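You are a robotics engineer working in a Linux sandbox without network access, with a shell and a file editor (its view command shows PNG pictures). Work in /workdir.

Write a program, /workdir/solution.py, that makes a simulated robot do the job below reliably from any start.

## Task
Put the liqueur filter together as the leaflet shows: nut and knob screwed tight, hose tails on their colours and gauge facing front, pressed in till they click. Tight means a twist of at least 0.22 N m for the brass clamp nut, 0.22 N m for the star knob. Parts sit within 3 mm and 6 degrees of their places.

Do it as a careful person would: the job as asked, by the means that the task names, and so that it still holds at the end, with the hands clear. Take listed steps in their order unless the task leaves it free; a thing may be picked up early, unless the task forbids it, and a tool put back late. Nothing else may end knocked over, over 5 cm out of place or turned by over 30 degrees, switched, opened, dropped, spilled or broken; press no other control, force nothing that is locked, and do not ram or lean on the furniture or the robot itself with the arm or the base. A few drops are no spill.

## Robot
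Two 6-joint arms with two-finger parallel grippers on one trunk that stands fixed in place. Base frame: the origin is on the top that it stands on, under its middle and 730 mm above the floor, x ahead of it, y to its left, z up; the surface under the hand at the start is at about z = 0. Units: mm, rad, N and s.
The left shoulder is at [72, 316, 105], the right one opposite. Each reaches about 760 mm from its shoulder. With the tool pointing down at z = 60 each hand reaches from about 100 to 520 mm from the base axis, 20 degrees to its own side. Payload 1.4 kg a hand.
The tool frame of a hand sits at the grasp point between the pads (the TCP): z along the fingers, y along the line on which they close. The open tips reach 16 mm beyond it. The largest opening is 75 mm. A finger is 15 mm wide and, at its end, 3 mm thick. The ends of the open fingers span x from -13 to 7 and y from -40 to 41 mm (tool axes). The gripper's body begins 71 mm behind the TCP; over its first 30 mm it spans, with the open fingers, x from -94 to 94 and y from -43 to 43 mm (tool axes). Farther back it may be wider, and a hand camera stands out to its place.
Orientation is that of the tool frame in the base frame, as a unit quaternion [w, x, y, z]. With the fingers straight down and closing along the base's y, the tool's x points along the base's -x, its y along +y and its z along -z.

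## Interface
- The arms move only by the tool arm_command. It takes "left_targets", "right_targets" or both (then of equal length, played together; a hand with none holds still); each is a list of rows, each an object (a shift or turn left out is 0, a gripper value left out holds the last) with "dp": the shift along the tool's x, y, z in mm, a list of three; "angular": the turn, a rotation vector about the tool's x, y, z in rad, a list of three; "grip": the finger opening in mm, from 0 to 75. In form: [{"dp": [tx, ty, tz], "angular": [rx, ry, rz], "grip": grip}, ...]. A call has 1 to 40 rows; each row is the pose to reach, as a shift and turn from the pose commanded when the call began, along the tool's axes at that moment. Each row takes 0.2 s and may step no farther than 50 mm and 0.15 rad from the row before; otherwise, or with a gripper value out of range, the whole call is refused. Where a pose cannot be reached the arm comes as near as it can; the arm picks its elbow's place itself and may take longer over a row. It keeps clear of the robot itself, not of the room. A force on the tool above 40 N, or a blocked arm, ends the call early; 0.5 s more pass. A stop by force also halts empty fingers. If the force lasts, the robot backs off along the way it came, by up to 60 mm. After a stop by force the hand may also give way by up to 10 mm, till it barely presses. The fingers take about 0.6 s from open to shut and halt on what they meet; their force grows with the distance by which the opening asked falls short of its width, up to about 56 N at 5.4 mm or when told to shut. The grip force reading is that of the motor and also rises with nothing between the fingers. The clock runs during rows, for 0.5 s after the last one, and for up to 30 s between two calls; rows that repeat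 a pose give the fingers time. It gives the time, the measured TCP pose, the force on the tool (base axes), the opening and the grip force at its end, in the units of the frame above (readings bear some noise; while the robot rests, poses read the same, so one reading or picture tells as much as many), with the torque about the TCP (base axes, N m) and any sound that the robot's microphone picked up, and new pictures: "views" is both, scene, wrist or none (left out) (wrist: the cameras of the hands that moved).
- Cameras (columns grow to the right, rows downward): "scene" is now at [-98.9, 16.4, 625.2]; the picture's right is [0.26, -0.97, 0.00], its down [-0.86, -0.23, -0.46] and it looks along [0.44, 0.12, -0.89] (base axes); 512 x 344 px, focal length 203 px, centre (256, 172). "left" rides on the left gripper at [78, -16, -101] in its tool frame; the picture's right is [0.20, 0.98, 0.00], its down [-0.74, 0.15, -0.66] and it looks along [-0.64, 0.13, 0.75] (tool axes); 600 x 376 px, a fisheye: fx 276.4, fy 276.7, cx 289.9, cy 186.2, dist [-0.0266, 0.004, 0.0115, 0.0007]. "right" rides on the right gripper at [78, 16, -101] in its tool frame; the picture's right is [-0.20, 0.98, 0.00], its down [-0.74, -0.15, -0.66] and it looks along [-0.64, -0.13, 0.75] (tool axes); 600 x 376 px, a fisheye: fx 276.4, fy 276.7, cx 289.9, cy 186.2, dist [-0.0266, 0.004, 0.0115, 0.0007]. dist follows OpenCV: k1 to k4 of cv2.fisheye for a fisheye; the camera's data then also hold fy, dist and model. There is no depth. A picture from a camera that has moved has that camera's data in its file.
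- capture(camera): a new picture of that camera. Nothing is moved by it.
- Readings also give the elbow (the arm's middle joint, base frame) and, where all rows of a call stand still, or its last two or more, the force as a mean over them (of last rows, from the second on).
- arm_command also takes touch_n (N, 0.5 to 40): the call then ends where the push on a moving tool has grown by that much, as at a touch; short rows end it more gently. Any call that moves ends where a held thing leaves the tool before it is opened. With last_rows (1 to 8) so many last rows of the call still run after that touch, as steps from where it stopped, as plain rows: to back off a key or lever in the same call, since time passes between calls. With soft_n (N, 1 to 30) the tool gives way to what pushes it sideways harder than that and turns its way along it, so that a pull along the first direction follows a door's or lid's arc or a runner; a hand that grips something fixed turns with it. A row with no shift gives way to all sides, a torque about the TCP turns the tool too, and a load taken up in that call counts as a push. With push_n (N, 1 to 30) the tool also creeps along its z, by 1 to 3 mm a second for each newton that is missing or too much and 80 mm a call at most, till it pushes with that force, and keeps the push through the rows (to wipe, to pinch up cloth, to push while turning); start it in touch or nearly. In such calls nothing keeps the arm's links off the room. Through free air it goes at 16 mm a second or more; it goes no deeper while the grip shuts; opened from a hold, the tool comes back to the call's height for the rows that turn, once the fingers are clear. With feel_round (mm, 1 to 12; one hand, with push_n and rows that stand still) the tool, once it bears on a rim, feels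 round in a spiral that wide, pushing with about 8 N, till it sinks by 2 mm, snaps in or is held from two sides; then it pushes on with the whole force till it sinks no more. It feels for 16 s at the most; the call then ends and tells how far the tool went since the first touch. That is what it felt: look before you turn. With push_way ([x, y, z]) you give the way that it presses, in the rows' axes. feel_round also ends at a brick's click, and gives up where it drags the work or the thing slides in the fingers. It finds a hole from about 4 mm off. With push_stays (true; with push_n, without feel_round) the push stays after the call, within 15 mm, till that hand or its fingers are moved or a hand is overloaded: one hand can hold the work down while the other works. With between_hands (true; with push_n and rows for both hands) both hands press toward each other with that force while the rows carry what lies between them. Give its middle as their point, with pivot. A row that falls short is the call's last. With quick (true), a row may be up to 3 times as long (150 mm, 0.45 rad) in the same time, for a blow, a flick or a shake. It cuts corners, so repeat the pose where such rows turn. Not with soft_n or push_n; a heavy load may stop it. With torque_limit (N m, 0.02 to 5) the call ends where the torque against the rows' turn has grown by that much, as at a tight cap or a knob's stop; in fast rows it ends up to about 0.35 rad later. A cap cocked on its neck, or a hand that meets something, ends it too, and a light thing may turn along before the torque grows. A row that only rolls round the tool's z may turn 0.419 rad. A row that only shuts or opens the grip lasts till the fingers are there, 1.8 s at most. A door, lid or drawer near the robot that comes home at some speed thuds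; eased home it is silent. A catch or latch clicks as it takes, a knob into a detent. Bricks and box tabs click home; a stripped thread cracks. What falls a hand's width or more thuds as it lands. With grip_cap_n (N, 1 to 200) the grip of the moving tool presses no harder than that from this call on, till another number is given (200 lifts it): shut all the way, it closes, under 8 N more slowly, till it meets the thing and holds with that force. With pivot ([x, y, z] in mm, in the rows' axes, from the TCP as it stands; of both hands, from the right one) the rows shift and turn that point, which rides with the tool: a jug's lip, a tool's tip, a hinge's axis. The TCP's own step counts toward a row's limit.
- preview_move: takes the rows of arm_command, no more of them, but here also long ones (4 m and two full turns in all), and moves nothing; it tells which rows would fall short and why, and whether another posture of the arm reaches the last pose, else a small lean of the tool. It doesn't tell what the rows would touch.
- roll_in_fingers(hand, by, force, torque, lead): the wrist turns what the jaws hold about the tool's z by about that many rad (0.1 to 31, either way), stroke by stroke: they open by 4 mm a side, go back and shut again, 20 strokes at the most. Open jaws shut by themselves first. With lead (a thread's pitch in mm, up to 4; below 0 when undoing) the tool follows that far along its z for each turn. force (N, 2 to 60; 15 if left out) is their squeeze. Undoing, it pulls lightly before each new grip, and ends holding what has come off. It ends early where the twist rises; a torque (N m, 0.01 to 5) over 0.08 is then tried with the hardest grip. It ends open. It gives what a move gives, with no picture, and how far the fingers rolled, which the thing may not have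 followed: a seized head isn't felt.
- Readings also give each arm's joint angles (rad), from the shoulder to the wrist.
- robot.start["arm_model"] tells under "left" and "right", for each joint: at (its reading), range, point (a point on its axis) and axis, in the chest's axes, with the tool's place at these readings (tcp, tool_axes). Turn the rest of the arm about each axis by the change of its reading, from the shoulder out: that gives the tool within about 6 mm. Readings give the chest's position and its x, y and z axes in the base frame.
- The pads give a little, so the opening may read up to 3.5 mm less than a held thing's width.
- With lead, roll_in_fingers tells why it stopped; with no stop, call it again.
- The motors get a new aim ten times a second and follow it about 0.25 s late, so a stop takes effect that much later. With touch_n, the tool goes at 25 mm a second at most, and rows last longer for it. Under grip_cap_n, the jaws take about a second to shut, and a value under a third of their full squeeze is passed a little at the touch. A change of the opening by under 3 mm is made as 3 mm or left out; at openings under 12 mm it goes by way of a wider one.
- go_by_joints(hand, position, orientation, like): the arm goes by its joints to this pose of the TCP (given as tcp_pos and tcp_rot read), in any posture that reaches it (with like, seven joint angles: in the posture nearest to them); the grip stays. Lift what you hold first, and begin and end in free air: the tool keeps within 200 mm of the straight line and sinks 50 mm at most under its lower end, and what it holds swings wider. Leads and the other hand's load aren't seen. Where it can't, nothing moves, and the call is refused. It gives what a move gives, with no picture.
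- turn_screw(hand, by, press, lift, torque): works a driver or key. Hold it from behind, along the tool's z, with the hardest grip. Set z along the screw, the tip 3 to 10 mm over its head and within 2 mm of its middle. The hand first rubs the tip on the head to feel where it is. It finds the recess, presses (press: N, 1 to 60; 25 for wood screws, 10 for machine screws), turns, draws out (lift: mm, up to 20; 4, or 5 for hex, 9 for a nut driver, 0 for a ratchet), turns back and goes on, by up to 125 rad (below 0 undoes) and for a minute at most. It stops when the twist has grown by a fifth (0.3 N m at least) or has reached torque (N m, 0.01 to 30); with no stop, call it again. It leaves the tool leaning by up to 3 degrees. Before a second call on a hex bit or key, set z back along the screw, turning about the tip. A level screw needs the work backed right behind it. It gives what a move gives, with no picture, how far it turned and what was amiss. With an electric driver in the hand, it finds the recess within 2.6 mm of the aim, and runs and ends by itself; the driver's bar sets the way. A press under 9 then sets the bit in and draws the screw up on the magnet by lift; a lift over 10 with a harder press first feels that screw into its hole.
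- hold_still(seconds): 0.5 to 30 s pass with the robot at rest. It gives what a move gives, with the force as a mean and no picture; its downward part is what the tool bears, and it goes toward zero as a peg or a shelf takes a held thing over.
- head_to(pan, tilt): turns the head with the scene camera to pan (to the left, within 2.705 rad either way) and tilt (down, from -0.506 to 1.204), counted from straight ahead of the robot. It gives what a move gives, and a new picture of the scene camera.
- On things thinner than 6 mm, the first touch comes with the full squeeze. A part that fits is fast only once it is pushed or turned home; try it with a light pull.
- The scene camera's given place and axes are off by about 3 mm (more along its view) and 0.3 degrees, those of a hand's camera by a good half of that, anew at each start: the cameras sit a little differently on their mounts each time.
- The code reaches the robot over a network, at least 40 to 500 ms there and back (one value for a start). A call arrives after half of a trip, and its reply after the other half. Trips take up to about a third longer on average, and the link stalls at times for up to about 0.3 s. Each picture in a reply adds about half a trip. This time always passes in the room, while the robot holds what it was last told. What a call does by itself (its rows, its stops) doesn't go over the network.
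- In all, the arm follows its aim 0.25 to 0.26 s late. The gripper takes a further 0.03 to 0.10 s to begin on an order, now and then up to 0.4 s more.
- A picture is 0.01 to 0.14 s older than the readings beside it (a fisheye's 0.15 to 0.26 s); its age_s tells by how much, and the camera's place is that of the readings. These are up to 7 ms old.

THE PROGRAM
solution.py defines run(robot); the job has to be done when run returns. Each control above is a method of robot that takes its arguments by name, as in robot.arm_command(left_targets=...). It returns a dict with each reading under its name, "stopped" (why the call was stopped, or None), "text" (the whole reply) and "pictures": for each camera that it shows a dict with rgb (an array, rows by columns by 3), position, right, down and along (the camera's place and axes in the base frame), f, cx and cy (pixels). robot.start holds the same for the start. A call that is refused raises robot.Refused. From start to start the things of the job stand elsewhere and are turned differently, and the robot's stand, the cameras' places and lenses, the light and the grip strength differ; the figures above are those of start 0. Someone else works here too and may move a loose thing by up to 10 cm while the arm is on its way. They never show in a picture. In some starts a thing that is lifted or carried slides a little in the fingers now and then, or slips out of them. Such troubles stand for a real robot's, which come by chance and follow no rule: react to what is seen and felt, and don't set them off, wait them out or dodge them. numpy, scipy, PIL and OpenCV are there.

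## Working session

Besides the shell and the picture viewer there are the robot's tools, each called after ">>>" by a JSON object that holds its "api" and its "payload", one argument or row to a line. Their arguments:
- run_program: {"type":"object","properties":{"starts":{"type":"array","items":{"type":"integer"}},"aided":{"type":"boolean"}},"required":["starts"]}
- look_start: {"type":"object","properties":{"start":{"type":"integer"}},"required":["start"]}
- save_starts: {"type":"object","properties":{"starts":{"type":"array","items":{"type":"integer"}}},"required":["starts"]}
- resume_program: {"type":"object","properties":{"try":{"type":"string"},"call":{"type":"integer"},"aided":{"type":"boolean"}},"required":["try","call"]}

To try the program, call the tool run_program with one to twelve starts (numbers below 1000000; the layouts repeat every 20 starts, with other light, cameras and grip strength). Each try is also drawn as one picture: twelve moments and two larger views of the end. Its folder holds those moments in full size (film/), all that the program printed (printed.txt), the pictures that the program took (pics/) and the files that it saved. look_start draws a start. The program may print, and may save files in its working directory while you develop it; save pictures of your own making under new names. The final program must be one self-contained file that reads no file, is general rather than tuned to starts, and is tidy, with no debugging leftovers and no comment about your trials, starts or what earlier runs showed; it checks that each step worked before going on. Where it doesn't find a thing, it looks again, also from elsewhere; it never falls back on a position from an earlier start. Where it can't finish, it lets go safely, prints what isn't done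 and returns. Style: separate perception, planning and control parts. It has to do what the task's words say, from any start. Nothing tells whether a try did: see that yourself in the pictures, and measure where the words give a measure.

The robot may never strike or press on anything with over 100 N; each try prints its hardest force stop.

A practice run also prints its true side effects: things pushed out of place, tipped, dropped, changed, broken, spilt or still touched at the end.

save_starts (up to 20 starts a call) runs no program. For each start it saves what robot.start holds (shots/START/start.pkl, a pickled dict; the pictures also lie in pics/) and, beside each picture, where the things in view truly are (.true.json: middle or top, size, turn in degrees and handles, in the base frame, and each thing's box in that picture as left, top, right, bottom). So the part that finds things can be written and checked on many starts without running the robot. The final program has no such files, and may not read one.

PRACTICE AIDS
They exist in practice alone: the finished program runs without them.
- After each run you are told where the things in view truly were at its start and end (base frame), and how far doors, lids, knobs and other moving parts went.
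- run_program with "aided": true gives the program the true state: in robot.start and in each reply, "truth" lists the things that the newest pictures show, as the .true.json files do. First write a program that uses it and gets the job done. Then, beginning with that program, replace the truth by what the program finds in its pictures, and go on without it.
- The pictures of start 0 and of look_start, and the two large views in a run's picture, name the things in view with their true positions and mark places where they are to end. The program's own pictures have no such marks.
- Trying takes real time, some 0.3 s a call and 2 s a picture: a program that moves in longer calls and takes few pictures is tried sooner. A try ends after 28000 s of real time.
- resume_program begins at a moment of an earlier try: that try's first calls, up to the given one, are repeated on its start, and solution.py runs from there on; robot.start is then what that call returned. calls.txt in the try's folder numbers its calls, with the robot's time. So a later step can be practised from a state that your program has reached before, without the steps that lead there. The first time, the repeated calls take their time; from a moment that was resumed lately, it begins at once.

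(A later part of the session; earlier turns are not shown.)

```bash
cd /workdir && cat src/d_planning.py
```

```text
from c_vision import *
# ======================================================================================
# Planning
# ======================================================================================


class Trouble(Exception):
    """A step did not work out as planned."""


class NoWay(Trouble):
    """An arm cannot get to a place."""


class Lost(Trouble):
    """A part has to be looked for anew, first near a place."""

    def __init__(self, message, kind, place):
        super().__init__(message)
        self.kind, self.place = kind, place


class World:
    """What is known of the table: the base, the parts that are not in a hand, the boards and their fixtures."""

    def __init__(self):
        self.base, self.parts, self.boards, self.fixtures = None, [], [], list(PLATES)
        self.wall, self.doubts = -430.0, []

    def things(self, without=None):
        things = [(part.kind.shape, part.pose) for part in self.parts if part is not without]
        return things + ([(BASE, self.base)] if self.base else [])

    def loose(self, kind):
        return [part for part in self.parts if part.kind is kind and not part.mounted]

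    def mounted(self, kind):
        return [part for part in self.parts if part.kind is kind and part.mounted]

    def lose(self, part, why):
        """Forgets a part whose pose is in doubt. Gives the trouble that tells of it."""
        self.parts.remove(part)
        return Lost(f"{why} the {part.kind.name}", part.kind, part.middle)

    def add_boards(self, boards):
        self.boards, self.fixtures = boards, list(PLATES)
        for shape, pose in boards:
            self.wall = min(self.wall, pose.p[1] - 255)
            if shape is BOWL_BOARD:
                self.fixtures += [(fixture, pose @ place) for fixture, place in BOARD_FIXTURES]

    def move_base(self, pose):
        """Takes note that the base, and all that is mounted on it, stands at a pose."""
        pose = Pose(flat(pose.p), spin(UP, pose.yaw))
        for part in self.parts:
            if part.mounted:
                part.pose = pose @ self.base.inv @ part.pose
        self.base = pose

    def grounded(self, part):
        """A part's pose, lifted if it was seen lower than what it lies on."""
        points = part.pose(part.kind.shape.hull)
        return part.pose.shifted(UP * max((self.floor(points) - points[:, 2]).max(), 0))

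    def on_bare_table(self, part):
        """Whether no board and no other thing is near enough for a part to lean on it."""
        points = part.pose(part.kind.shape.hull)
        others = self.things(part) + self.fixtures
        return not self.floor(points, 10).any() and all(shape.gap(at.inv(points)) > 6 for shape, at in others)

    def assembly(self):
        """The base's shape with the mounted parts as solids that hide some of it."""
        shape = copy(BASE)
        shape.solids = BASE.solids + [Solid((self.base.inv @ part.pose)(solid.points))
                                      for part in self.parts if part.mounted for solid in part.kind.shape.solids]
        return shape

    def floor(self, points, margin=3.0):
        """The height of the table or the board under each point."""
        heights = np.zeros(len(points))
        for shape, pose in self.boards:
            heights[shape.distance(pose.inv(points * [1, 1, 0] + UP * 4)) < margin] = BOARD_TOP
        return heights


def hand_turn(azimuth, pitch):
    """The tool's axes with level jaws and the fingers leaning toward the azimuth by the pitch."""
    return spin(UP, azimuth) @ spin(EY, -pitch) @ DOWN


def radial_pose(arm, azimuth, reach, height, pitch, roll=0):
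    return Pose(arm.chain.foot + spin(UP, azimuth) @ vec(reach, 0, height), hand_turn(azimuth, pitch) @ spin(UP, roll))


def straight(arm, start, goal, spare=-0.02):
    """Joint waypoints for a straight move, or None if a part of it is out of reach."""
    step = goal.minus(start)
    count = int(max(norm(step[:3]) / 12, norm(step[3:]) / 0.06)) + 1
    path = [arm.chain.solve(start.stepped(step * (i + 1) / count)) for i in range(count)]
    return None if any(q is None or arm.room(q) < spare for q in path) else path


def raised(arm, q, height):
    """The posture lifted to a height; the fingers lean outward where the wrist can bend no further."""
    pose = arm.chain.pose(q)
    if pose.p[2] >= height:
        return q
    for inward in range(0, 200, 20):
        place = pose.p + UP * (height - pose.p[2]) - unit(flat(pose.p) - arm.chain.foot) * inward
        lifted = arm.chain.solve(Pose(place, pose.R))
        if lifted is not None:
            return np.clip(lifted, arm.chain.low + arm.offset + 0.03, arm.chain.high + arm.offset - 0.03)
    return q


def beads(a, b, radius, count):
    """A row of spheres (x, y, z, radius) that stands for a link."""
    return np.c_[np.linspace(a, b, count), np.full(count, radius)]


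def link_spheres(tool, joints):
    """Spheres for an arm's stand and upper arm, and for the rest of it."""
    foot = joints[0] * [1, 1, 0]
    lower = [beads(foot + (-5, -62, 58), foot + (-5, 62, 58), 42, 3), beads(foot + UP * 104, joints[1], 48, 2),
             beads(joints[1], joints[2], 36, 7)]
    upper = [beads(joints[2], joints[3], 36, 7), beads(tool((-55, 0, -240)), tool((-44, 0, -80)), 58, 4),
             beads(tool((75, 0, -110)), tool((0, 0, -25)), 40, 3)]
    return np.vstack(lower), np.vstack(upper)


HEAD_POST = np.vstack([beads(vec(0, 0, 0), vec(0, 0, 20), 50, 2), beads(vec(0, 0, 40), vec(-90, 0, 640), 32, 16)])


class Space:
    """Tells how much room one arm has, with its load, among the things and the rest of the robot.

    The slack, from 0 to 1, gives up the safety margins. Plans are made without it and carried out with it.
    """

    FREE, TRAVEL_HEIGHT, BACK, ARMS_APART, OFF_OWN_STAND = 18.0, 55.0, 470.0, 40.0, 14.0
    SCATTER = vec(0.25, 0.25, 0.3, 0.4, 0.4, 0.5)

    def __init__(self, world, arm, without=None, other_parked=False, slack=0.0):
        self.world, self.arm, self.slack = world, arm, slack
        self.margin, self.floor_margin = 2.5 - 4 * slack, 0.6 - 2 * slack
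        other = arm.other.chain.frames(arm.other.parking if other_parked else arm.other.q)
        things = world.things(without) + world.fixtures
        self.points = np.vstack([pose(shape.skin) for shape, pose in things])
        self.tree = cKDTree(self.points)
        self.spheres = np.vstack([HEAD_POST, np.vstack(link_spheres(*other[:2])) + (0, 0, 0, self.ARMS_APART)])
        self.back = max([self.BACK] + [part.pose.p[0] + 45 for part in world.parts])

    def joints(self, tool):
        """The posture for a pose, if the fingers point downward and close about level and the elbow is bent."""
        if tool.axis[2] < 0.1 * self.slack - 0.4 and abs(tool.R[2, 1]) < 0.3 + 0.1 * self.slack:
            q = self.arm.joints(tool, 0.04 - 0.04 * self.slack)
            return q if q is not None and q[2] > 0.72 - 0.17 * self.slack else None

    def self_gap(self, q, width, load=None):
        """The least clearance from the rest of the robot and from the room's walls."""
        tool, joints, _ = self.arm.chain.frames(q)
        body = hand_body(self.arm.hand, round(width))
        (lower, upper), bulk = link_spheres(tool, joints), tool(body.bulk)
        spheres = np.vstack([self.spheres, lower[:-2] + (0, 0, 0, self.OFF_OWN_STAND)])
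        links, hull = np.vstack([lower[5:], upper[:7]]), tool(body.hull)
        apart = np.linalg.norm(links[:, None, :3] - self.spheres[:, :3], axis=-1) - self.spheres[:, 3] - links[:, 3:]
        gaps = [body.distance(tool.inv(spheres[:, :3])) - spheres[:, 3], apart,
                links[:, 1] - links[:, 3] - self.world.wall, hull[:, 1] - self.world.wall,
                self.back + 0.5 * hull[:, 2] - hull[:, 0], bulk[:, 2] - 4 - 1.8 * self.world.floor(bulk)]
        if load:
            gaps.append(load.kind.shape.distance((tool @ load.pose).inv(spheres[:, :3])) - spheres[:, 3])
        return min(gap.min() for gap in gaps)

    def gap(self, q, width, load=None):
        """The least clearance in a posture, up to 30 mm."""
        tool = self.arm.chain.pose(q)
        near = self.points[self.tree.query_ball_point(tool((-10, 0, -70)), 165, return_sorted=False)]
        gap = min(self.self_gap(q, width, load), hand_body(self.arm.hand, round(width)).gap(tool.inv(near)))
        if load:
            held, shape = tool @ load.pose, load.kind.shape
            near = self.points[self.tree.query_ball_point(held(shape.ball[0]), shape.ball[1] + 30)]
            gap = min(gap, shape.gap(held.inv(near)))
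        return gap

    def over_floor(self, tool, width):
        """How far the fingers are above the table or the board."""
        soles = tool(hand_body(self.arm.hand, round(width)).soles)
        return (soles[:, 2] - self.world.floor(soles, 5 - 3 * self.slack)).min()

    def lowest(self, q, width, load):
        tool = self.arm.chain.pose(q)
        points = tool(hand_body(self.arm.hand, round(width)).hull)
        points = np.vstack([points, (tool @ load.pose)(load.kind.shape.hull)]) if load else points
        return tool.p, points[:, 2].min()

    def stations(self, q, width, load):
        """Postures through which the arm may get away from one, or get to it."""
        arm, pose = self.arm, self.arm.chain.pose(q)
        stations = [raised(arm, q, height) for height in (90, 140, 190, 240, 300) if height > pose.p[2] + 15]
        if self.gap(q, width, load) < self.FREE + 5:
            side = unit(flat(pose.R[:, 0]))
            ways = (-pose.axis * 50, UP * 30, UP * 60, side * 45 + UP * 8, -side * 45 + UP * 8)
            exits = [e for e in (arm.joints(pose.shifted(way)) for way in ways) if e is not None]
            stations += exits + [raised(arm, e, 230) for e in exits]
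        azimuth = heading(pose.p - arm.chain.foot)
        tucks = [arm.joints(radial_pose(arm, azimuth, *rest)) for rest in ((250, 215, 22), (270, 310, 48))]
        return stations + [tuck for tuck in tucks if tuck is not None]

    def way_out(self, width, distance):
        """Joint waypoints by which the open hand best leaves what it has let go."""
        arm, pose, options = self.arm, self.arm.pose, []
        for i, way in enumerate((-pose.axis, unit(UP - pose.axis), UP, unit(flat(-pose.axis) + UP * 0.4))):
            path = straight(arm, pose, pose.shifted(way * distance))
            if path:
                options.append((min(4, *(self.gap(q, width) for q in path)) - 0.2 * i, path))
        path = np.linspace(arm.q, raised(arm, arm.q, pose.p[2] + distance), 6)[1:]
        options.append((min(4, *(self.gap(q, width) for q in path)) - 1, path))
        return max(options, key=lambda option: option[0])[1]

    def route(self, start, goal, width, load=None):
        """The postures between which the arm gets safely to the goal by turning its joints evenly."""
        nodes = np.array([start, goal] + self.stations(start, width, load) + self.stations(goal, width, load))
        ends = [(self.gap(q, width, load), *self.lowest(q, width, load)) for q in (start, goal)]

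        def clear(q):
            place, low = self.lowest(q, width, load)
            need = min([self.FREE] + [gap - 1.5 + 0.25 * max(norm(place - p) - 40, 0) for gap, p, _ in ends])
            level = min([self.TRAVEL_HEIGHT] + [z - 2 + norm(flat(place - p)) * 0.7 for _, p, z in ends])
            return low >= level and self.gap(q, width, load) >= need

        @lru_cache(maxsize=None)
        def passable(a, b):
            postures = np.linspace(nodes[a], nodes[b], int(lengths[a, b] / 14) + 3)
            return all(map(clear, postures[np.argsort(np.arange(len(postures)) * 0.618 % 1)[::-1]]))

        random = np.random.default_rng(0)
        for extra in (0, 25, 50):
            samples = nodes[random.integers(len(nodes), size=8 * extra)] + random.normal(size=(8 * extra, 6)) * self.SCATTER
            free = (q for q in samples if self.arm.room(q) > 0.03 and clear(q))
            nodes = np.vstack([nodes, *islice(free, extra)])
            lengths = np.linalg.norm((nodes[:, None] - nodes) * [350, 300, 300, 220, 170, 110], axis=-1)
            order = shortest_way(lengths + 25, passable)
            if order:
                return nodes[order]
        raise NoWay("there is no free way for the arm")


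def shortest_way(costs, passable):
    """The cheapest way from node 0 to node 1, or None. A leg is only checked once it lies on the way."""
    for _ in range(250):
        total, before = dijkstra(costs, indices=1, return_predecessors=True)
        if not np.isfinite(total[0]):
            return None
        order = [0]
        while order[-1] != 1:
            order.append(before[order[-1]])
        blocked = next((leg for leg in zip(order, order[1:]) if not passable(*leg)), None)
        if blocked is None:
            return order
        costs[blocked] = costs[blocked[::-1]] = np.inf


def parking(world, arm):
    """A posture that keeps the arm high and out of the other one's way."""
    postures = [arm.joints(radial_pose(arm, arm.side * azimuth, 230, 205, 19)) for azimuth in (45, 25, 0)]
    return next((q for q in postures if Space(world, arm).self_gap(q, 75) > 20), postures[-1])


def shortfall(value, enough):
    return max(0.0, 1 - value / enough) ** 2


def posture_cost(arm, q):
    """Favours postures away from the joints' ends, with a well bent elbow and with little roll."""
    return 2 * shortfall(arm.room(q), 0.15) + 3 * shortfall(q[2] - 0.5, 0.7) + 0.12 * (q[5] ** 2 + 2 * (q[4] - np.pi / 2) ** 2)


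@dataclass(eq=False)
class Grasp:
    """The tool's pose in a part's frame. Grasps of one family differ only by a turn about its axis."""

    tool: Pose
    width: float
    opening: float
    family: tuple
    cost: float = 0.0


@lru_cache(maxsize=None)
def grasps(kind):
    """All the ways to take a part between the pads."""

    def make(point, azimuth, pitch, width, opening, family, cost=0.0):
        R = hand_turn(azimuth, pitch)
        return Grasp(Pose(point - R @ PAD_POINT, R), width, opening, (pitch, *family), cost + min(abs(pitch) / 60, 1) ** 2)

    around, pitches = range(0, 360, 15), (-40, -30, -20, -10, 0, 10, 20, 28, 35, 42, 48)
    steep = (-105, -90, -75, -62, -56, -52, -48, *pitches, 55, 59, 62, 75, 90, 105)
    if kind is GAUGE:
        rim = [make(UP * 34, az, p, 44.7, 64, (az,), 0.7 * (-55 < p < -15)) for az in (90, 270) for p in steep]
        askew = [Grasp(grasp.tool.turned(spin(EY, angle), UP * 36.8), 44.7, 64, (*grasp.family, angle), grasp.cost + 0.3)
                 for grasp in rim for angle in ((-45, -25, 25, 45) if abs(grasp.family[0]) > 50 else (-15, -8, 8, 15))]
        return rim + askew + [make(UP * 34, az, p, 18, 40, (az,), 1) for az in (0, 180) for p in steep]
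    if kind is SEAL:
        return [make(spin(UP, az + side) @ vec(37.6, 0, z), az, p, 7.7, 26, (side, z), cost)
                for z, cost in ((7.5, 0), (6, 1)) for az in around for side in (90, -90) for p in pitches]
    heights, width, opening = {DISC: ((8.5,), 57.6, 75), PAD: ((3, 6), 58, 75), NUT: ((9,), 36.9, 58),
< truncated lines 308-376 >
...1 - 0.3 * space.slack))
            if not goal.force or arm.room(postures[1] + give) > 0 and space.self_gap(postures[1] + give, width) > 0:
                cost = max(posture_cost(arm, q) for q in postures) + (norm(give) / 0.21) ** 2
                options.append((cost, seat, tool, postures[0]))
    best = None
    for cost, seat, tool, above in sorted(options, key=lambda option: option[0]):
        if best and cost > best.cost:
            break
        release, least = None, space.gap(above, opening)
        for z in np.linspace(goal.drop, 0, int(goal.drop / 3) + 1):
            lowered = tool.shifted(UP * z)
            q = space.joints(lowered)
            gap = -99 if q is None or space.over_floor(lowered, opening) < space.floor_margin else space.gap(q, opening)
            if gap < space.margin:
                break
            release, least = z, min(least, gap) if release is None else least
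        if release is not None and least > space.margin:
            best = cheapest([best, Placing(seat, release, cost + release / 25 + 3 * shortfall(least, 10))])
            if goal.drop and least > 6:
                break
    return best


APPROACH = 62.0


class Planner:
    """Chooses the arm, the grasp and, if need be, a stop on the way for the next move of a part."""

    GOOD, STOP_COST = 5.0, 2.0

    def __init__(self, world, arms, shunned, slack=0.0):
        self.world, self.arms, self.shunned, self.slack = world, arms, shunned, slack
        self.spaces, self.placings, self.stands = {}, {}, {}

    def space(self, arm, without=None):
        if (arm, without) not in self.spaces:
            self.spaces[arm, without] = Space(self.world, arm, without, True, self.slack)
        return self.spaces[arm, without]

    def picks(self, arm, pose, choice):
        """The grasps with which an arm reaches a part at a pose, with their costs and postures."""
        space = self.space(arm)
        for grasp in choice:
            tool = pose @ grasp.tool
            shifts = (0 * UP, -tool.axis * APPROACH, UP * 25)
            postures = list(takewhile(lambda q: q is not None, (space.joints(tool.shifted(shift)) for shift in shifts)))
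            if len(postures) == 3 and space.over_floor(tool, grasp.opening) > space.floor_margin:
                slant = min(abs(tool.R[2, 1]), abs(tool.R[2, 1] - grasp.tool.R[2, 1] * (pose.tilt < 10)))
                cost = grasp.cost + max(posture_cost(arm, q) for q in postures) + 40 * slant ** 2
                cost += 2.5 * sum(other is arm and norm(tool.p - at.p) < 40 and norm(tool.minus(at)[3:]) < 0.4
                                  for other, at in self.shunned)
                yield cost + 0.02 * max(between(tool.axis, -UP) - 35, 0), grasp, postures

    def transfer(self, arm, part, goal, pose=None):
        """The cheapest way for an arm to take a part, where it is or at another pose, to a goal."""
        def key(grasp):
            return arm, goal, grasp.family if goal.on_base else grasp

        choice = [grasp for grasp in grasps(part.kind) if self.placings.get(key(grasp), True)]
        picks = sorted(self.picks(arm, pose or self.world.grounded(part), choice), key=lambda pick: pick[0])
        space, best = self.space(arm, part if pose else None), None
        for cost, grasp, (low, high, _) in picks:
            if best and cost >= best.cost:
                break
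            if key(grasp) not in self.placings:
                self.placings[key(grasp)] = placing(self.space(arm, part), grasp.tool.inv, grasp.width, goal)
            way = self.placings[key(grasp)]
            if way and not (best and cost + way.cost >= best.cost):
                for opening in (grasp.opening, grasp.width + 9):
                    gap = min(space.gap(q, opening) for q in (low, (low + high) / 2, high))
                    if gap > space.margin:
                        total = cost + way.cost + 5 * shortfall(gap, 10) + (opening < grasp.opening)
                        best = cheapest([best, Transfer(arm, part, replace(grasp, opening=opening), goal, total)])
                    if gap > 4:
                        break
        return best

    def direct(self, part, goal, pose=None):
        return cheapest(self.transfer(arm, part, goal, pose) for arm in self.arms)

    def by_way_of(self, part, stops, pose=None):
        """The cheapest move of a part to one of some stops, each a goal with the cost of going on from it."""
        for stop, onward in stops:
            move = self.direct(part, stop, pose)
            if move:
                return replace(move, cost=move.cost + self.STOP_COST + onward)

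    @staticmethod
    def ranked(goal, moves):
        """Groups a goal's seats, the best first, by the cost of the moves that go on from them."""
        options = sorted(((move.cost, seat) for move, seat in zip(moves, goal.seats) if move), key=lambda option: option[0])
        counts = {sum(cost <= options[0][0] + more for cost, _ in options) for more in (0.7, 2, np.inf)} - {0}
        return [(replace(goal, seats=[seat for _, seat in options[:n]]), options[n - 1][0]) for n in sorted(counts)]

    def onward(self, part, goal, pose=None):
        """The cheapest move of a part to its goal or, for a fitting, into any free port for a better grasp."""
        best = self.direct(part, goal, pose)
        if part.kind in FITTINGS and not (best and best.cost < self.GOOD):
            if part not in self.stands:
                stand = stand_goal(self.world, part)
                direct = lru_cache(lambda *seat: self.direct(part, goal, self.world.base @ Pose(seat[:3], spin(UP, seat[3]))))
                moves = [direct(*seat.p, seat.yaw * (not part.kind.round)) for seat in stand.seats]
                self.stands[part] = self.ranked(stand, moves)
            best = cheapest([best, self.by_way_of(part, self.stands[part], pose)])
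        return best

    def relay(self, part, goal):
        """A move of a part to a place on the table from where it can go on."""
        table = Goal(table_seats(self.world, self.arms, part, part.kind.lies), 30, on_base=False)
        return self.by_way_of(part, self.ranked(table, [self.onward(part, goal, pose) for pose in table.seats]))

    def next_move(self, parts, goal):
        """The next move of one of some parts toward a goal, or None."""
        best = cheapest(self.onward(part, goal) for part in parts)
        if not best or best.cost > 2.5 * self.GOOD:
            best = cheapest([best, self.relay(best.part if best else parts[0], goal)])
        return best


def table_seats(world, arms, part, lies, spots=5):
    """Poses in which a part, turned in one of some ways, can be laid on free places of the bare table."""
    things = world.things(part) + world.fixtures + world.boards
    tree = cKDTree(np.vstack([pose(shape.skin) for shape, pose in things] + [circle(70), circle(30)])[:, :2])
    places = np.mgrid[110:440:10, -360:500:10].reshape(2, -1).T.astype(float)
    room = tree.query(places)[0] - np.linalg.norm(part.kind.shape.hull - part.kind.shape.ball[0], axis=1).mean()
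    reaches = np.sort([np.linalg.norm(places - arm.chain.foot[:2], axis=1) for arm in arms], axis=0)
    costs = ((reaches[0] - 310) / 100) ** 2 + (np.maximum(reaches[-1] - 420, 0) / 200) ** 2 - np.minimum(room, 70) / 25
    chosen = []
    for i in np.argsort(costs):
        if room[i] > 22 and len(chosen) < spots and all(norm(places[i] - other) > 70 for other in chosen):
            chosen.append(places[i])
    seats = []
    for place, yaw, lie in product(chosen, range(0, 360, 20), lies):
        R = spin(UP, yaw) @ lie
        middle = R @ part.kind.shape.ball[0]
        seats.append(Pose((*place - middle[:2], -(part.kind.shape.hull @ R[2]).min()), R))
    return seats


STACK = (DISC, PAD, DISC, PAD, DISC, PAD, DISC)
STACK_HEIGHTS = BOSS_TOP + np.r_[0, np.cumsum([10 if kind is DISC else 4 for kind in STACK])]
NUT_SEAT, BOWL_SEAT, KNOB_SEAT, THREAD_TRAVEL = STACK_HEIGHTS[-1], DECK + 5, DECK + 110, 8.0
YAWS = range(0, 360, 15)


def rod_goal(height, drop, twist=0.0):
    """The goal of a part that goes down over the rod."""
    return Goal(upright(height, YAWS), ROD_TOP + 9 - height, drop, twist)


def port_goal(kind):
    """The goal of a fitting. Only the gauge has a front."""
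    seats = [Pose(PORTS[kind.name], spin(UP, yaw)) for yaw in YAWS]
    return Goal(seats if kind.round else seats[:1], 24, force=28, faced=not kind.round)


def stand_goal(world, part):
    """The goal of a fitting that is only to be stood loosely in any free port."""
    others = [other.pose.p for other in world.parts if other is not part]
    ports = [port for port in PORTS.values() if all(norm(other - world.base(port)) > 25 for other in others)]
    return Goal([Pose(port, spin(UP, yaw)) for port in ports for yaw in YAWS], 24, 6)


@dataclass
class Strokes:
    """How a hand turns something about the upright through a point: the sweep of its azimuth in degrees."""

    arm: object
    point: np.ndarray
    depth: float
    pitch: float
    sweep: float = 0.0
    cost: float = 0.0

    def tool(self, angle, lift=0.0, lean=0.0):
        R = hand_turn(heading(self.point - self.arm.chain.foot) + angle, self.pitch + lean)
        return Pose(self.point + UP * lift - R[:, 2] * self.depth, R)

    @property
    def angle(self):
        return wrap(heading(self.arm.pose.R[:, 1]) - 90 - heading(self.point - self.arm.chain.foot))

    def arc(self, end, sink=0.0):
        """Joint waypoints from where the tool is to an angle."""
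        stops = np.linspace((self.angle, 0), (end, -sink), int(abs(end - self.angle) / 5) + 2)[1:]
        path = [self.arm.joints(self.tool(angle, lift), -0.04) for angle, lift in stops]
        if any(q is None for q in path):
            raise Trouble("a turn of the hand is out of reach")
        return path


def plan_strokes(world, arms, point, depth):
    """The strokes with the widest sweep and the least lean."""
    options = []
    for arm in arms:
        space = Space(world, arm, other_parked=True)
        for pitch in (0, 6, 12, 18, 24, 30):
            strokes = Strokes(arm, point, depth, pitch)
            for sweep in range(10, 91, 10):
                postures = [arm.joints(strokes.tool(angle), 0.03) for angle in (0, sweep, -sweep)]
                if any(q is None or space.self_gap(q, 58) < 8 for q in postures):
                    break
                strokes.sweep = sweep
                strokes.cost = 90 / sweep + pitch / 8 + posture_cost(arm, postures[0])
            options.append(strokes if strokes.sweep >= 20 else None)
    if not cheapest(options):
        raise Trouble("no hand can turn anything on the rod")
    return cheapest(options)


def footprint_gaps(base, points):
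    """How far points are from the base's foot; negative under it."""
    beyond = np.abs(base.inv(points)[:, :2]) - (115, 65)
    return np.linalg.norm(np.maximum(beyond, 0), axis=1) + np.minimum(beyond.max(1), 0)


def spot_cost(arms, base):
    """What speaks against assembling the filter with the base at a pose."""
    def outside(value, low, high):
        return max(low - value, value - high, 0) / 20

    near, far = sorted(norm(base.p - arm.chain.foot) for arm in arms)
    ports = [flat(base(port)) for port in PORTS.values()]
    reach = sum(min(outside(norm(port - arm.chain.foot), 210, 350) for arm in arms) ** 2 for port in ports) / 2
    cramped = sum(outside(norm(port), 120, np.inf) ** 2 for port in ports) * 3
    return outside(near, 245, 295) ** 2 + 0.03 * outside(far, 0, 420) ** 2 + reach + cramped


def pressable(world, arms, base):
    """Whether the hands could press in all the fittings if the filter stood at a pose."""
    ahead = copy(world)
    ahead.base = base
    ahead.parts = [Part(kind, base @ Pose(UP * height), True) for kind, height in ((BOWL, BOWL_SEAT), (KNOB, KNOB_SEAT))]
    spaces = [Space(ahead, arm, other_parked=True) for arm in arms]
    for kind in FITTINGS:
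        choice = {grasp.family: grasp for grasp in grasps(kind) if grasp.cost < 0.6}.values()
        if not any(placing(space, grasp.tool.inv, grasp.width, port_goal(kind)) for grasp in choice for space in spaces):
            return False
    return True


def base_shift(world, arms):
    """The base's next shift on a free way to the best spot, and how much better that spot is."""
    start = world.base
    parts = [part.pose(part.kind.shape.hull) for part in world.parts if not part.mounted]
    points = np.vstack(parts + [pose(shape.points) for shape, pose in world.boards + world.fixtures] + [circle(50)])
    least = np.minimum(footprint_gaps(start, points) - 4, 18)

    @lru_cache(maxsize=None)
    def clear(x, y):
        return (footprint_gaps(start.shifted((x, y, 0)), points) >= least).all()

    def passable(a, b):
        return all(clear(*np.round(point / 5) * 5) for point in np.linspace(a, b, int(norm(b - a) / 10) + 2))

    def cost(spot):
        return spot_cost(arms, spot) + sum(6 * shortfall(footprint_gaps(spot, part).min(), 55) for part in parts)

    shifts = np.mgrid[-280:60:10, -200:201:10].reshape(2, -1).T.astype(float)
    costs = vec(*[cost(start.shifted((*shift, 0))) + norm(shift) / 200 for shift in shifts])
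    present = cost(start) + 20 * (not pressable(world, arms, start))
    for shift in shifts[np.argsort(costs)][:np.sum(costs < present)]:
        spot = start.shifted((*shift, 0))
        bends = (shift, shift * [1, 0], shift * [0.7, 0], shift * [0, 1]) if clear(*shift) else ()
        bend = next((bend for bend in bends if passable(0 * shift, bend) and passable(bend, shift)), None)
        if bend is not None and pressable(world, arms, spot):
            return vec(*(bend if norm(bend) > 20 else shift), 0), present - cost(spot)
    return np.zeros(3), 0.0


def sleeve_hold(spot, R):
    """The tool's pose that has the base's sleeve deep between the pads."""
    return Pose(spot + UP * 84 - R @ vec(-4, 0, -6), R)


def haul_grip(world, arms, spot):
    """The arm and the tool's axes for sliding the base to a spot, with the pull along the pads."""
    options, way = [], unit(spot - world.base.p)
    for arm in arms:
        space = Space(world, arm, other_parked=True)
        for azimuth in range(-120, 121, 10):
            R = hand_turn(azimuth, 46)
            tools = [sleeve_hold(p, R) for p in (world.base.p, (world.base.p + spot) / 2, spot + way * 35)]
            postures = [arm.joints(tool, 0.2) for tool in (tools[0].shifted(-R[:, 2] * 80), *tools)]
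            if all(q is not None for q in postures) and min(space.gap(q, 50) for q in postures[:2]) > 3:
                cost = max(posture_cost(arm, q) for q in postures) + (R[:, 1] @ way) ** 2
                options.append((cost + 4 * shortfall(min(space.self_gap(q, 16) for q in postures), 25), arm, R))
    if not options:
        raise Trouble("the base is out of reach")
    return min(options, key=lambda option: option[0])[1:]
```

```bash
cd /workdir && sed -n 300,380p src/d_planning.py; sed -n 300,308p src/c_vision.py
```

```text
        rim = [make(UP * 34, az, p, 44.7, 64, (az,), 0.7 * (-55 < p < -15)) for az in (90, 270) for p in steep]
        askew = [Grasp(grasp.tool.turned(spin(EY, angle), UP * 36.8), 44.7, 64, (*grasp.family, angle), grasp.cost + 0.3)
                 for grasp in rim for angle in ((-45, -25, 25, 45) if abs(grasp.family[0]) > 50 else (-15, -8, 8, 15))]
        return rim + askew + [make(UP * 34, az, p, 18, 40, (az,), 1) for az in (0, 180) for p in steep]
    if kind is SEAL:
        return [make(spin(UP, az + side) @ vec(37.6, 0, z), az, p, 7.7, 26, (side, z), cost)
                for z, cost in ((7.5, 0), (6, 1)) for az in around for side in (90, -90) for p in pitches]
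    heights, width, opening = {DISC: ((8.5,), 57.6, 75), PAD: ((3, 6), 58, 75), NUT: ((9,), 36.9, 58),
                               KNOB: ((14, 19), 39.5, 60), BOWL: ((95,), 27, 52)}.get(kind, ((9.5,), 24, 44))
    barbs = [make(UP * 25, az, p, 11.5, 28, (25,), 1.5) for az in (0, 180) for p in steep if abs(p) > 50]
    return barbs * (kind in FITTINGS) + [make(UP * z, az, p, width, opening, (z,), 0.5 * i)
                                         for i, z in enumerate(heights) for az in around
                                         for p in (steep if kind in (BLUE, YELLOW, KNOB) else pitches)]


def centred(held, grasp):
    """A part's pose in the tool frame once the closing pads have centred and squared it."""
    meant = grasp.tool.inv
    return Pose(held.p * [1, 0, 1] + meant.p * EY, meant.R)


@dataclass(eq=False)
class Goal:
    """Where a part is to go.

    The seats are the poses that will do, on the base or else on the table. The part comes straight
    down from the entry height, may be let go up to the drop height, and is turned by the twist or
    pressed with the force. A faced part is held so that the camera sees its front or its back.
    """

    seats: list
    entry: float
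    drop: float = 0.0
    twist: float = 0.0
    force: float = 0.0
    on_base: bool = True
    faced: bool = False


@dataclass
class Placing:
    seat: Pose
    release: float
    cost: float


@dataclass
class Transfer:
    arm: object
    part: Part
    grasp: Grasp
    goal: Goal
    cost: float


def cheapest(options):
    return min((option for option in options if option), key=lambda option: option.cost, default=None)


def opened(width):
    """The opening at which a held part is let go."""
    return min(width + 12, 75)


def placing(space, held, width, goal):
    """The best way to bring a part, held at a pose in the tool frame, to its goal; or None."""
    arm, opening, options = space.arm, opened(width), []
    if goal.faced and abs(unit(held.inv(arm.mount.p) - UP * GAUGE.middle)[1]) < 0.35 - 0.1 * space.slack:
        return None
    for seat in goal.seats:
        at = space.world.base @ seat if goal.on_base else seat
        tool = at @ held.inv
        tools = [tool.shifted(UP * goal.entry), tool.shifted(UP * goal.drop)]
        tools += [tools[1].turned(spin(UP, -goal.twist), at.p)] * bool(goal.twist)
        postures = [space.joints(pose) for pose in tools]
        if all(q is not None for q in postures):
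            give = arm.give(postures[1], -UP * goal.force * (1 - 0.3 * space.slack))
            if not goal.force or arm.room(postures[1] + give) > 0 and space.self_gap(postures[1] + give, width) > 0:
                cost = max(posture_cost(arm, q) for q in postures) + (norm(give) / 0.21) ** 2
                options.append((cost, seat, tool, postures[0]))
    best = None
        doubled = ((gx * gx - gy * gy).sum(-1) / energy, 2 * (gx * gy).sum(-1) / energy)
        for radius in radii:
            distance, angle = offsets_around(radius + 3, 2)
            ring = np.exp(-0.5 * ((distance - radius) / 1.2) ** 2)
            for field, wave in zip(doubled, (np.cos, np.sin)):
                scores = scores + weight * cv2.filter2D(field, -1, ring * wave(2 * angle) / ring.sum())
    points = table_grid(110, 2)
    scores *= view.framed(view.project(points)) & (np.linalg.norm(points - view.pose.p, axis=-1) < 420)
    points = peaks(scores, points, 11, 0.6, near, reach, 3 * most)
```

```bash
cd /workdir && cat src/e_control.py src/f_scout.py
```

```text
from d_planning import *
# ======================================================================================
# Control
# ======================================================================================


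class Link:
    """The robot's calls and its newest readings."""

    def __init__(self, robot):
        self.robot, self.start = robot, robot.start
        self.readings, self.clicks = dict(robot.start), 0

    def call(self, name, **arguments):
        reply = getattr(self.robot, name)(**arguments)
        self.readings.update(reply)
        self.clicks += any(sound in str(reply.get("heard")) for sound in ("snap", "click"))
        return reply


class Arm:
    """Moves one hand. Joint angles and poses are the true ones, as far as they are known."""

    FRICTION = vec(4.5, 10, 10, 7, 5.5, 5.5) * 1e-3
    DITHER = vec(12, 24, 24, 16, 13, 14) * 1e-3
    FADE = (1.1, 0.93, 0.77, 0.62, 0.48, 0.35, 0.22)
    STIFFNESS = vec(78, 80, 80, 12, 10, 10) * 1e3
    BACKLASH = vec(3.0, 0.5, 0.5, 0.5, 2.2, 1.0) * 1e-3

    def __init__(self, link, hand):
        self.link, self.hand, self.side = link, hand, 1 if hand == "left" else -1
        start = link.readings
        self.model = self.chain = Chain(start["arm_model"][hand], vec(*start["chest position"]))
        self.offset, self.way, self.sag = np.zeros((3, 6))
        self.aim, self.push = self.read_pose, np.zeros(3)
        self.given_mount = self.mount = self.aim.inv @ camera_pose(start["pictures"][hand])
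        self.load = self.other = self.parking = None
        self.held_width = 0.0

    def correct(self, offset, shift):
        start = self.link.start
        self.chain = Chain(start["arm_model"][self.hand], vec(*start["chest position"]) + shift)
        self.offset = offset

    def reading(self, name):
        return self.link.readings[f"{self.hand}_{name}"]

    @property
    def read_pose(self):
        w, x, y, z = self.reading("tcp_rot")
        return Pose(self.reading("tcp_pos"), Rotation.from_quat([x, y, z, w]).as_matrix())

    @property
    def width(self):
        return float(self.reading("grip_width"))

    @property
    def q(self):
        return self.true_joints(self.read_pose)

    @property
    def pose(self):
        return self.chain.pose(self.q)

    def true_joints(self, read_pose):
        q = self.model.solve(read_pose)
        if q is None:
            q = np.delete(self.reading("joint angles"), 2)
        return q + self.offset - self.BACKLASH * self.way

    def room(self, q):
        return self.chain.room(q - self.offset)

    def joints(self, pose, spare=0.03):
        """The joint angles for a pose, or None if it is out of reach."""
        q = self.chain.solve(pose)
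        return q if q is not None and self.room(q) >= spare else None

    def call(self, name, **arguments):
        """One of the robot's own routines, after which the commanded pose is set anew."""
        reply = self.link.call(name, hand=self.hand, **arguments)
        self.resync()
        return reply

    def resync(self):
        self.aim, self.push = self.read_pose, np.zeros(3)
        try:
            self.link.call("go_by_joints", hand=self.hand, position=list(self.reading("tcp_pos")),
                           orientation=list(self.reading("tcp_rot")),
                           like=list(self.reading("joint angles")))
        except self.link.robot.Refused:
            pass

    def send(self, aims, grip=None, **options):
        """Sends commanded poses as rows. The reply tells under "short" if the arm fell short."""
        chain = [self.aim]
        for aim in aims:
            last, step = chain[-1], aim.minus(chain[-1])
            count = int(max(norm(step[:3]) / 48, norm(step[3:]) / 0.145)) + 1
            chain += [last.toward(aim, (i + 1) / count) for i in range(count)]
        for first in range(1, len(chain), 40):
            batch, rows = chain[first:first + 40], []
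            for aim in batch:
                step = self.aim.inv @ aim
                rows.append({"dp": step.p.tolist(), "angular": rotvec(step.R).tolist()})
            if grip is not None:
                rows[0]["grip"] = float(np.clip(grip, 0, 75))
            final = first + 40 >= len(chain)
            extra = {k: v for k, v in options.items() if final or k != "views"}
            reply = self.link.call("arm_command", **{self.hand + "_targets": rows}, **extra)
            self.aim = batch[-1]
            reply["short"] = bool(reply["stopped"]) or any("out of reach" in key for key in reply)
            if reply["short"] or {"push_n", "soft_n"} & set(options):
                self.resync()
                break
        return reply

    def give(self, q, force):
        """How far each joint yields when the tool pushes with a force."""
        return force @ self.chain.jacobian(q)[:3] / self.STIFFNESS

    def rocking(self, q):
        """The dither's swing of each joint, signed so that the fingertips stay as still as they can."""
        swings = self.DITHER * np.array([(1, *signs) for signs in product((1, -1), repeat=5)])
        tips = self.chain.jacobian(q, self.chain.pose(q)(UP * 20))[:3]
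        return swings[np.linalg.norm(swings @ tips.T, axis=1).argmin()]

    def follow(self, path, pace=35.0, rest=0, push=(0, 0, 0), dither=False, **options):
        """Follows joint waypoints at a pace in mm per row.

        Each joint is led by what it gives under the force with which the tool is to push at the
        end, and by its friction. A dither that fades at the end frees the joints of friction instead.
        """
        path = np.array([self.q, *path])
        poses = [self.chain.pose(q) for q in path]
        steps = np.array([b.minus(a) for a, b in zip(poses, poses[1:])])
        lengths = np.maximum(np.linalg.norm(steps[:, :3], axis=1), np.linalg.norm(steps[:, 3:], axis=1) * 280)
        along, growth = np.r_[0, np.cumsum(lengths + 1e-6)], vec(*push) - self.push
        rows = int(max(along[-1] / pace, norm(growth) / 3)) + 1
        shares = np.r_[0.35, np.arange(1, rows), rows - 0.35, rows] / rows if rows > 1 else np.ones(1)
        swings = np.zeros(len(shares))
        if dither:
            swings = np.repeat([0.75] * (rows // 2) + list(self.FADE) + [0], 2)[:-1]
            swings *= (-1) ** (np.arange(len(swings))[::-1] + 1 >> 1)
            shares = np.minimum(np.arange(1, len(swings) + 1) / rows, 1)
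        aims, last, rocking = [], path[0], self.rocking(path[-1])
        for share, swung in zip(shares, swings):
            q = vec(*[np.interp(share * along[-1], along, angles) for angles in path.T])
            self.way = np.where(np.abs(q - last) > 6e-4, np.sign(q - last), self.way) * (not dither)
            wanted = q - self.offset + (self.FRICTION + self.BACKLASH) * self.way + self.sag + rocking * swung
            wanted += self.give(q, self.push + growth * share)
            aims.append(self.model.pose(np.clip(wanted, self.chain.low + 0.004, self.chain.high - 0.004)))
            last = q
        self.push = vec(*push)
        return self.send(aims + aims[-1:] * rest, **options)

    def line(self, goal, pace=15.0, **options):
        """Moves the tool straight to a pose."""
        path = straight(self, self.pose, goal)
        if path is None:
            raise Trouble("a straight move is out of reach")
        return self.follow(path, pace, **options)

    def settle(self, goal, tolerance=1.0, tries=2, pace=8.0, **options):
        """Moves straight to a pose in free air and learns how far the arm sags there."""
        for _ in range(tries):
            reply = self.line(goal, pace, dither=True, **options)
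            if reply["short"]:
                break
            self.sag = np.clip(self.sag + 0.85 * (self.chain.solve(goal) - self.q), -0.035, 0.035)
            if norm(self.pose(UP * 20) - goal(UP * 20)) <= tolerance:
                break
        return reply

    def stir(self, pose, radius, sink):
        """Moves the tool to and fro in changing level directions while it slowly sinks to a pose."""
        ends = [pose.shifted(spin(UP, 165 * i) @ EX * radius + UP * sink * (1 - i / 12)) for i in range(13)]
        return self.follow([q for q in map(self.chain.solve, ends + [pose]) if q is not None], 3)

    def stay(self, rows=1, **options):
        return self.send([self.aim] * rows, **options)

    def view(self, reply=None):
        """The hand camera's picture from a reply, or a new one, with the camera at its true place."""
        reply = reply or self.link.call("capture", camera=self.hand)
        picture = reply["pictures"][self.hand]
        return self.view_at(picture, self.true_joints(camera_pose(picture) @ self.given_mount.inv) - self.offset, self.width)

    def view_at(self, picture, angles, width=75):
        tool = self.chain.pose(angles + self.offset)
        return View(picture, tool @ self.mount, [(hand_shape(self.hand, round(width)), tool)], tool, self, angles)

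    def squeeze(self, force):
        return self.stay(grip=0, grip_cap_n=force)

    @property
    def is_full(self):
        return self.width > max(self.held_width - 8, 2)

    def holds(self):
        """Whether the load is still between the pads."""
        self.squeeze(self.load.kind.squeeze)
        return self.is_full

    def release(self, opening):
        self.stay(grip=opening)
        self.load, self.sag = None, np.zeros(6)

    def carry(self, pose, pace, **options):
        """Takes the load straight to a pose."""
        reply = self.line(pose @ self.load.pose.inv, pace, **options)
        if reply["short"]:
            raise Trouble(f"the hand with the {self.load.kind.name} was stopped")
        return reply

    def gives_to_pull(self, force):
        """Whether the load follows a light pull upward. The first pull only takes up the slack."""
        self.follow([self.q], push=UP * force)
        height = self.pose.p[2]
        self.follow([self.q], push=UP * force)
        rise = self.pose.p[2] - height
        note("rise", rise)
        self.relax()
        return rise > 2

    def relax(self):
        """Takes back any push and stays where the tool is."""
        return self.follow([self.q])

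    def haul(self, goal):
        """Draws a gripped thing over the table, taking a part of its weight."""
        pull, lift = unit(flat(goal.p - self.pose.p)) * 9, UP * 8
        self.follow([self.q], push=pull + lift)
        for _ in range(int(norm(goal.p - self.pose.p) / 35) + 2):
            rest = flat(goal.p - self.pose.p)
            if norm(rest) < 8:
                break
            stage = goal.shifted(unit(rest) * min(0, 40 - norm(rest)))
            if self.line(stage, 10, push=pull + lift, rest=1)["short"]:
                return
            note("haul", pull, self.pose.minus(stage) * DEG, self.width, self.reading("ft_force"))
            if norm(flat(stage.p - self.pose.p)) > 25:
                break
            pull = pull + 0.3 * flat(stage.p - self.pose.p)
            pull *= min(1, 24 / norm(pull))
        self.relax()
from e_control import *
# ======================================================================================
# Moving about and looking
# ======================================================================================


class Mover:
    """Moves the arms among the known things."""

    def __init__(self, robot):
        self.link, self.world = Link(robot), World()
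        self.arms = [Arm(self.link, hand) for hand in HANDS]
        self.arms[0].other, self.arms[1].other = self.arms[::-1]
        self.choose_parking()

    def choose_parking(self):
        for arm in self.arms:
            arm.parking = parking(self.world, arm)

    def raise_arms(self):
        for arm in self.arms:
            high = raised(arm, arm.q, 200)
            arm.follow([*np.linspace(arm.q, high, 5)[1:], *np.linspace(high, arm.parking, 12)[1:]], grip=75)

    def travel(self, arm, goal, grip=None, picture=True):
        """Takes the arm to a posture by a free way. Gives the last reply."""
        if goal is None:
            raise Trouble("a place is out of reach")
        space, width = Space(self.world, arm), max(arm.width, grip or 0)
        stops = space.route(arm.q, goal, width, arm.load)
        tight = [space.gap(q, width, arm.load) < 27 for q in stops]
        path = []
        for i in range(1, len(stops)):
            path += list(np.linspace(stops[i - 1], stops[i], 13)[1:])
            last = i == len(stops) - 1
            if last or any(tight[i - 1:i + 2]):
                near = len(path) == 12 and norm(arm.chain.pose(stops[i]).p - arm.pose.p) < 90
                options = {"rest": 1, "views": "wrist"} if last and picture else {}
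                reply, path = arm.follow(path, 20 if near else 35, grip=grip, **options), []
                if reply["short"]:
                    note("short", reply["stopped"], [k for k in reply if "reach" in k])
                    raise Trouble(f"the {arm.hand} arm was stopped on its way")
        return reply

    def park(self, arm):
        if np.abs(arm.parking - arm.q).max() > 0.06:
            self.travel(arm, arm.parking, picture=False)

    def withdraw(self, arm, distance=45):
        """Takes the open hand away from what it has let go. Gives the reply, with a picture."""
        return arm.follow(Space(self.world, arm).way_out(arm.width, distance), 15, rest=1, views="wrist")


class Scout(Mover):
    """Finds out where things are and keeps the world up to date."""

    FAR, NEAR = (230, 205, 19), (165, 170, 0)
    INNER = ((-85, NEAR), (-30, NEAR), (-35, FAR), (0, FAR))
    OUTER = ((35, FAR), (30, NEAR), (85, NEAR), (125, NEAR))
    ROUND_THE_FOOT = [(azimuth, (165, 165, 0, roll)) for azimuth, roll in ((-85, 95), (-25, 95), (35, 95), (35, -95), (95, -95))]

    def look(self, arm, reply=None, without=None):
        """A hand camera's view, in which the mounted parts hide other things."""
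        view = arm.view(reply)
        view.blockers += [(part.kind.shape, part.pose) for part in self.world.parts if part.mounted and part is not without]
        return view

    def look_from(self, arm, azimuth, reach, height, pitch, roll=0):
        """The view from a place around an arm's foot, as a list that is empty if it cannot get there."""
        postures = (arm.joints(radial_pose(arm, azimuth, reach, height, pitch + lean, roll * arm.side)) for lean in (0, 3, 6, 9))
        q = next((q for q in postures if q is not None), None)
        if q is None or arm.load or Space(self.world, arm, other_parked=True).gap(q, 75) < 12:
            return []
        self.park(arm.other)
        try:
            return [self.look(arm, self.travel(arm, q, 75))]
        except NoWay:
            return []

    def look_round(self, stations, aside=0):
        return [view for arm in self.arms for azimuth, place in stations
                for view in self.look_from(arm, arm.side * (azimuth + aside), *place)]

    def look_at(self, place, asides=(0,)):
        """Views of a place on the table from the nearer arm."""
        arm = min(self.arms, key=lambda arm: norm(flat(place) - arm.chain.foot))
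        azimuth, reach = heading(place - arm.chain.foot), norm(flat(place) - arm.chain.foot)
        stations = [(max(reach - 30, 150), 170, 0)] * (reach < 320) + [(np.clip(reach - 128, 170, 440), 205, 19)]
        views = []
        for aside in asides:
            views += next(filter(None, (self.look_from(arm, azimuth + aside, *station) for station in stations)), [])
        return views

    def locate_base(self):
        """The base's pose as the head's camera has it, or None."""
        for pan in (0, 0.3, -0.3, 0.6, -0.6):
            picture = self.link.call("head_to", pan=pan, tilt=1.05)["pictures"]["scene"]
            seen = find_base(View(picture, camera_pose(picture)), self.world.assembly(), self.world.base)
            if seen:
                note("located", seen.support, seen.pose.p, seen.pose.yaw)
                return Pose(flat(seen.pose.p), spin(UP, seen.pose.yaw))
        return None

    def study_base(self, arm):
        """Views of the base with the wrist in several postures. They also tell the camera's true place."""
        base = self.world.base
        azimuth, reach, views = heading(base.p - arm.chain.foot), min(norm(base.p - arm.chain.foot), 470), []
        for aside, back, height, pitch, roll in ((0, 90, 215, 22, 0), (14, 130, 210, 19, -30), (-10, 40, 225, 29, 25)):
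            q = arm.joints(radial_pose(arm, azimuth + aside, reach - back, height, pitch, -roll))
            if q is not None:
                views.append(arm.view(self.travel(arm, q)))
        self.park(arm)
        arm.mount = camera_mount(arm.hand, arm.given_mount, [View(self.link.start["pictures"][arm.hand], Pose()), *views])
        return [arm.view_at(view.picture, view.angles) for view in views]

    def calibrate(self, views, reach, marks=()):
        """Finds the arms' joint errors from views of the base and of landmarks. Gives the views set right."""
        rolls = range(-(reach // 4), reach // 4 + 1, 2)
        sightings = [(view, view.seek(BASE, self.world.base, spread(30, 30, 8, 8), reach, rolls)) for view in views]
        sightings = [(view, seen) for view, seen in sightings if seen.support > 0.55 and seen.share > 0.5]
        note("cal", [(view.arm.hand[0], round(seen.support, 2)) for view, seen in sightings], len(marks))
        if {view.arm for view, _ in sightings} != set(self.arms):
            raise Trouble("a hand's camera did not find the base")
        errors, self.world.base = arm_errors(self.arms, sightings, self.world.base, marks)
        for arm, error in errors.items():
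            note("errors", np.degrees(error[0]), error[1])
            arm.correct(*error)
        return [view.arm.view_at(view.picture, view.angles) for view in views]

    def missing(self, kind):
        """How many parts of a kind are not accounted for."""
        return kind.count - sum(part.kind is kind for part in self.world.parts + [a.load for a in self.arms if a.load])

    def take_stock(self, views, kinds, on_base=False):
        world = self.world
        for view in views:
            view.blockers.append((BASE, world.base))
        for kind in kinds:
            if self.missing(kind) > 0:
                doubts = [place for other, place in world.doubts if other is kind]
                found = inventory(views, kind, world.things() + PLATES, self.missing(kind), on_base and world.base, doubts)
                note("found", kind.name, [(part.middle, round(part.pose.tilt)) for part in found])
                world.parts += found

    def survey(self):
        """Finds the base, the boards and the parts, and calibrates the arms on them."""
        world = self.world
        world.base = self.locate_base()
        if not world.base:
            raise Trouble("the filter's base is nowhere to be seen")
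        views = self.calibrate([view for arm in self.arms for view in self.study_base(arm)], 32)
        views += self.look_round(self.INNER)
        world.add_boards(find_boards(views, []))
        self.choose_parking()
        views += self.look_round(self.OUTER)
        views = self.calibrate(views, 16, landmarks(views))
        for view in views:
            keep(view)
        self.take_stock(views, KINDS)
        world.add_boards(find_boards(views, world.parts))
        self.choose_parking()
        for kind in KINDS:
            self.search(kind)

    def search(self, kind, near=None):
        """Looks for missing parts of a kind: first near a place, then all over the table and on the base."""
        left = max(self.missing(kind) - 1, 0)
        if self.missing(kind) > left and near is not None:
            views = self.look_at(near, (-14, 14))
            for view in views:
                keep(view)
            self.take_stock(views, [kind], norm(flat(near - self.world.base.p)) < 190)
        for stations, aside in ((self.INNER + self.OUTER, 14), (self.ROUND_THE_FOOT, 0), (self.INNER + self.OUTER, -14)):
            if self.missing(kind) > left:
                self.take_stock(self.look_round(stations, aside), KINDS)
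            if self.missing(kind) > left and near is not None and aside:
                self.take_stock(self.look_at(self.world.base.p, (-aside, aside / 3, aside * 1.5)), [kind], True)

    def see_base(self, view, reach=14):
        """The base's pose as a hand camera has it, or as it was known if too little of it is in sight."""
        base = self.world.base
        _, start = view.slide(BASE, base, reach)
        seen = view.fit(BASE, start, spread(6, 2, 0.4, 2), (8, 6, 5, 4, 3, 2, 2), base)
        note("base", round(seen.support, 2), round(seen.share, 2), seen.count, seen.pose.minus(base) * DEG)
        keep(view, [(BASE, seen.pose)])
        if seen.share < 0.15 and (seen.support < 0.65 or seen.count < 25):
            return base
        if seen.support < 0.42:
            raise Trouble("the base is not where it was")
        self.world.move_base(seen.pose)
        return seen.pose

    def see_part(self, view, part, reach):
        """Looks for a loose part where it should be, or else nearby, and updates its pose."""
        kind, before = part.kind, part.pose
        seen = track(view, part, before, reach, not self.world.on_bare_table(part))
        if seen.score < 0.6 or before.tilt > 45 and reach > 8:
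            for other in find_parts(view, kind, self.world.things(part) + PLATES, part.middle)[:1]:
                seen = other if other.score > seen.score + 0.04 else seen
        note("see", kind.name, seen.score, seen.support, seen.share, seen.pose.minus(before) * DEG)
        keep(view, [(kind.shape, seen.pose)])
        if not seen.score and seen.support < 0.65:
            self.world.doubts.append((kind, part.middle))
            raise self.world.lose(part, "the camera does not find")
        part.pose = like(part, seen.pose)
        moved = part.pose.minus(before)
        if norm(moved[:3]) > 12 or norm(moved[3:]) > 0.25:
            raise self.world.lose(part, "something has moved")

    def see_load(self, arm, view):
        """Measures how the held part sits in the hand; tells whether it is there."""
        load = arm.load
        seen = track_load(view, load)
        pose = view.tool.inv @ seen.pose
        note("load", seen.support, seen.share, pose.minus(load.pose) * DEG)
        keep(view, [(load.kind.shape, seen.pose)])
        found = seen.support > 0.75 * load.kind.support and arm.is_full
        if found:
            load.pose = like(load, pose)
        return found

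    def aim(self, arm, reply, seat):
        """Measures the load and the base in one view; gives a seat on the base as that view has it."""
        view, load = self.look(arm, reply), arm.load
        if not self.see_load(arm, view):
            raise Trouble(f"the {load.kind.name} has slid in the hand")
        held = [(load.kind.shape, view.tool @ load.pose)] * (load.kind is not BOWL)
        view.blockers += held
        base = self.see_base(view)
        if load.kind is KNOB:
            view.blockers = view.blockers[:1] + held
            _, start = view.slide(NECK, base, 8, 1)
            neck = view.fit(NECK, start, spread(4, 2, 0.1, 0.1), (4, 3, 2, 2), base)
            note("neck", neck.support, neck.share, neck.pose(seat.p) - base(seat.p))
            keep(view, [(NECK, neck.pose)])
            base = neck.pose if neck.support > 0.45 else base
        return base @ seat

    def is_seated(self, view, part):
        """Whether a view shows a part that counts as mounted at its place on the base."""
        seat = self.world.base.inv @ part.pose
        view.blockers.append((part.kind.shape, part.pose))
        expected = self.see_base(view) @ seat
        view.blockers.pop()
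        seen = refit(view, part.kind, expected, spread(1.5, 0.7, 0.5, 5), 4)
        off = seen.pose.minus(expected)
        colour = view.agreement(part.kind, seen.pose) if part.kind.colours else 1.0
        note("seated", colour, seen.support, seen.share, off * DEG)
        keep(view, [(part.kind.shape, seen.pose)])
        return seen.support > 0.4 and colour > (0.45 if part.kind in STACK else 0.2) and norm(off[:2]) < 5 and abs(off[2]) < 5
```

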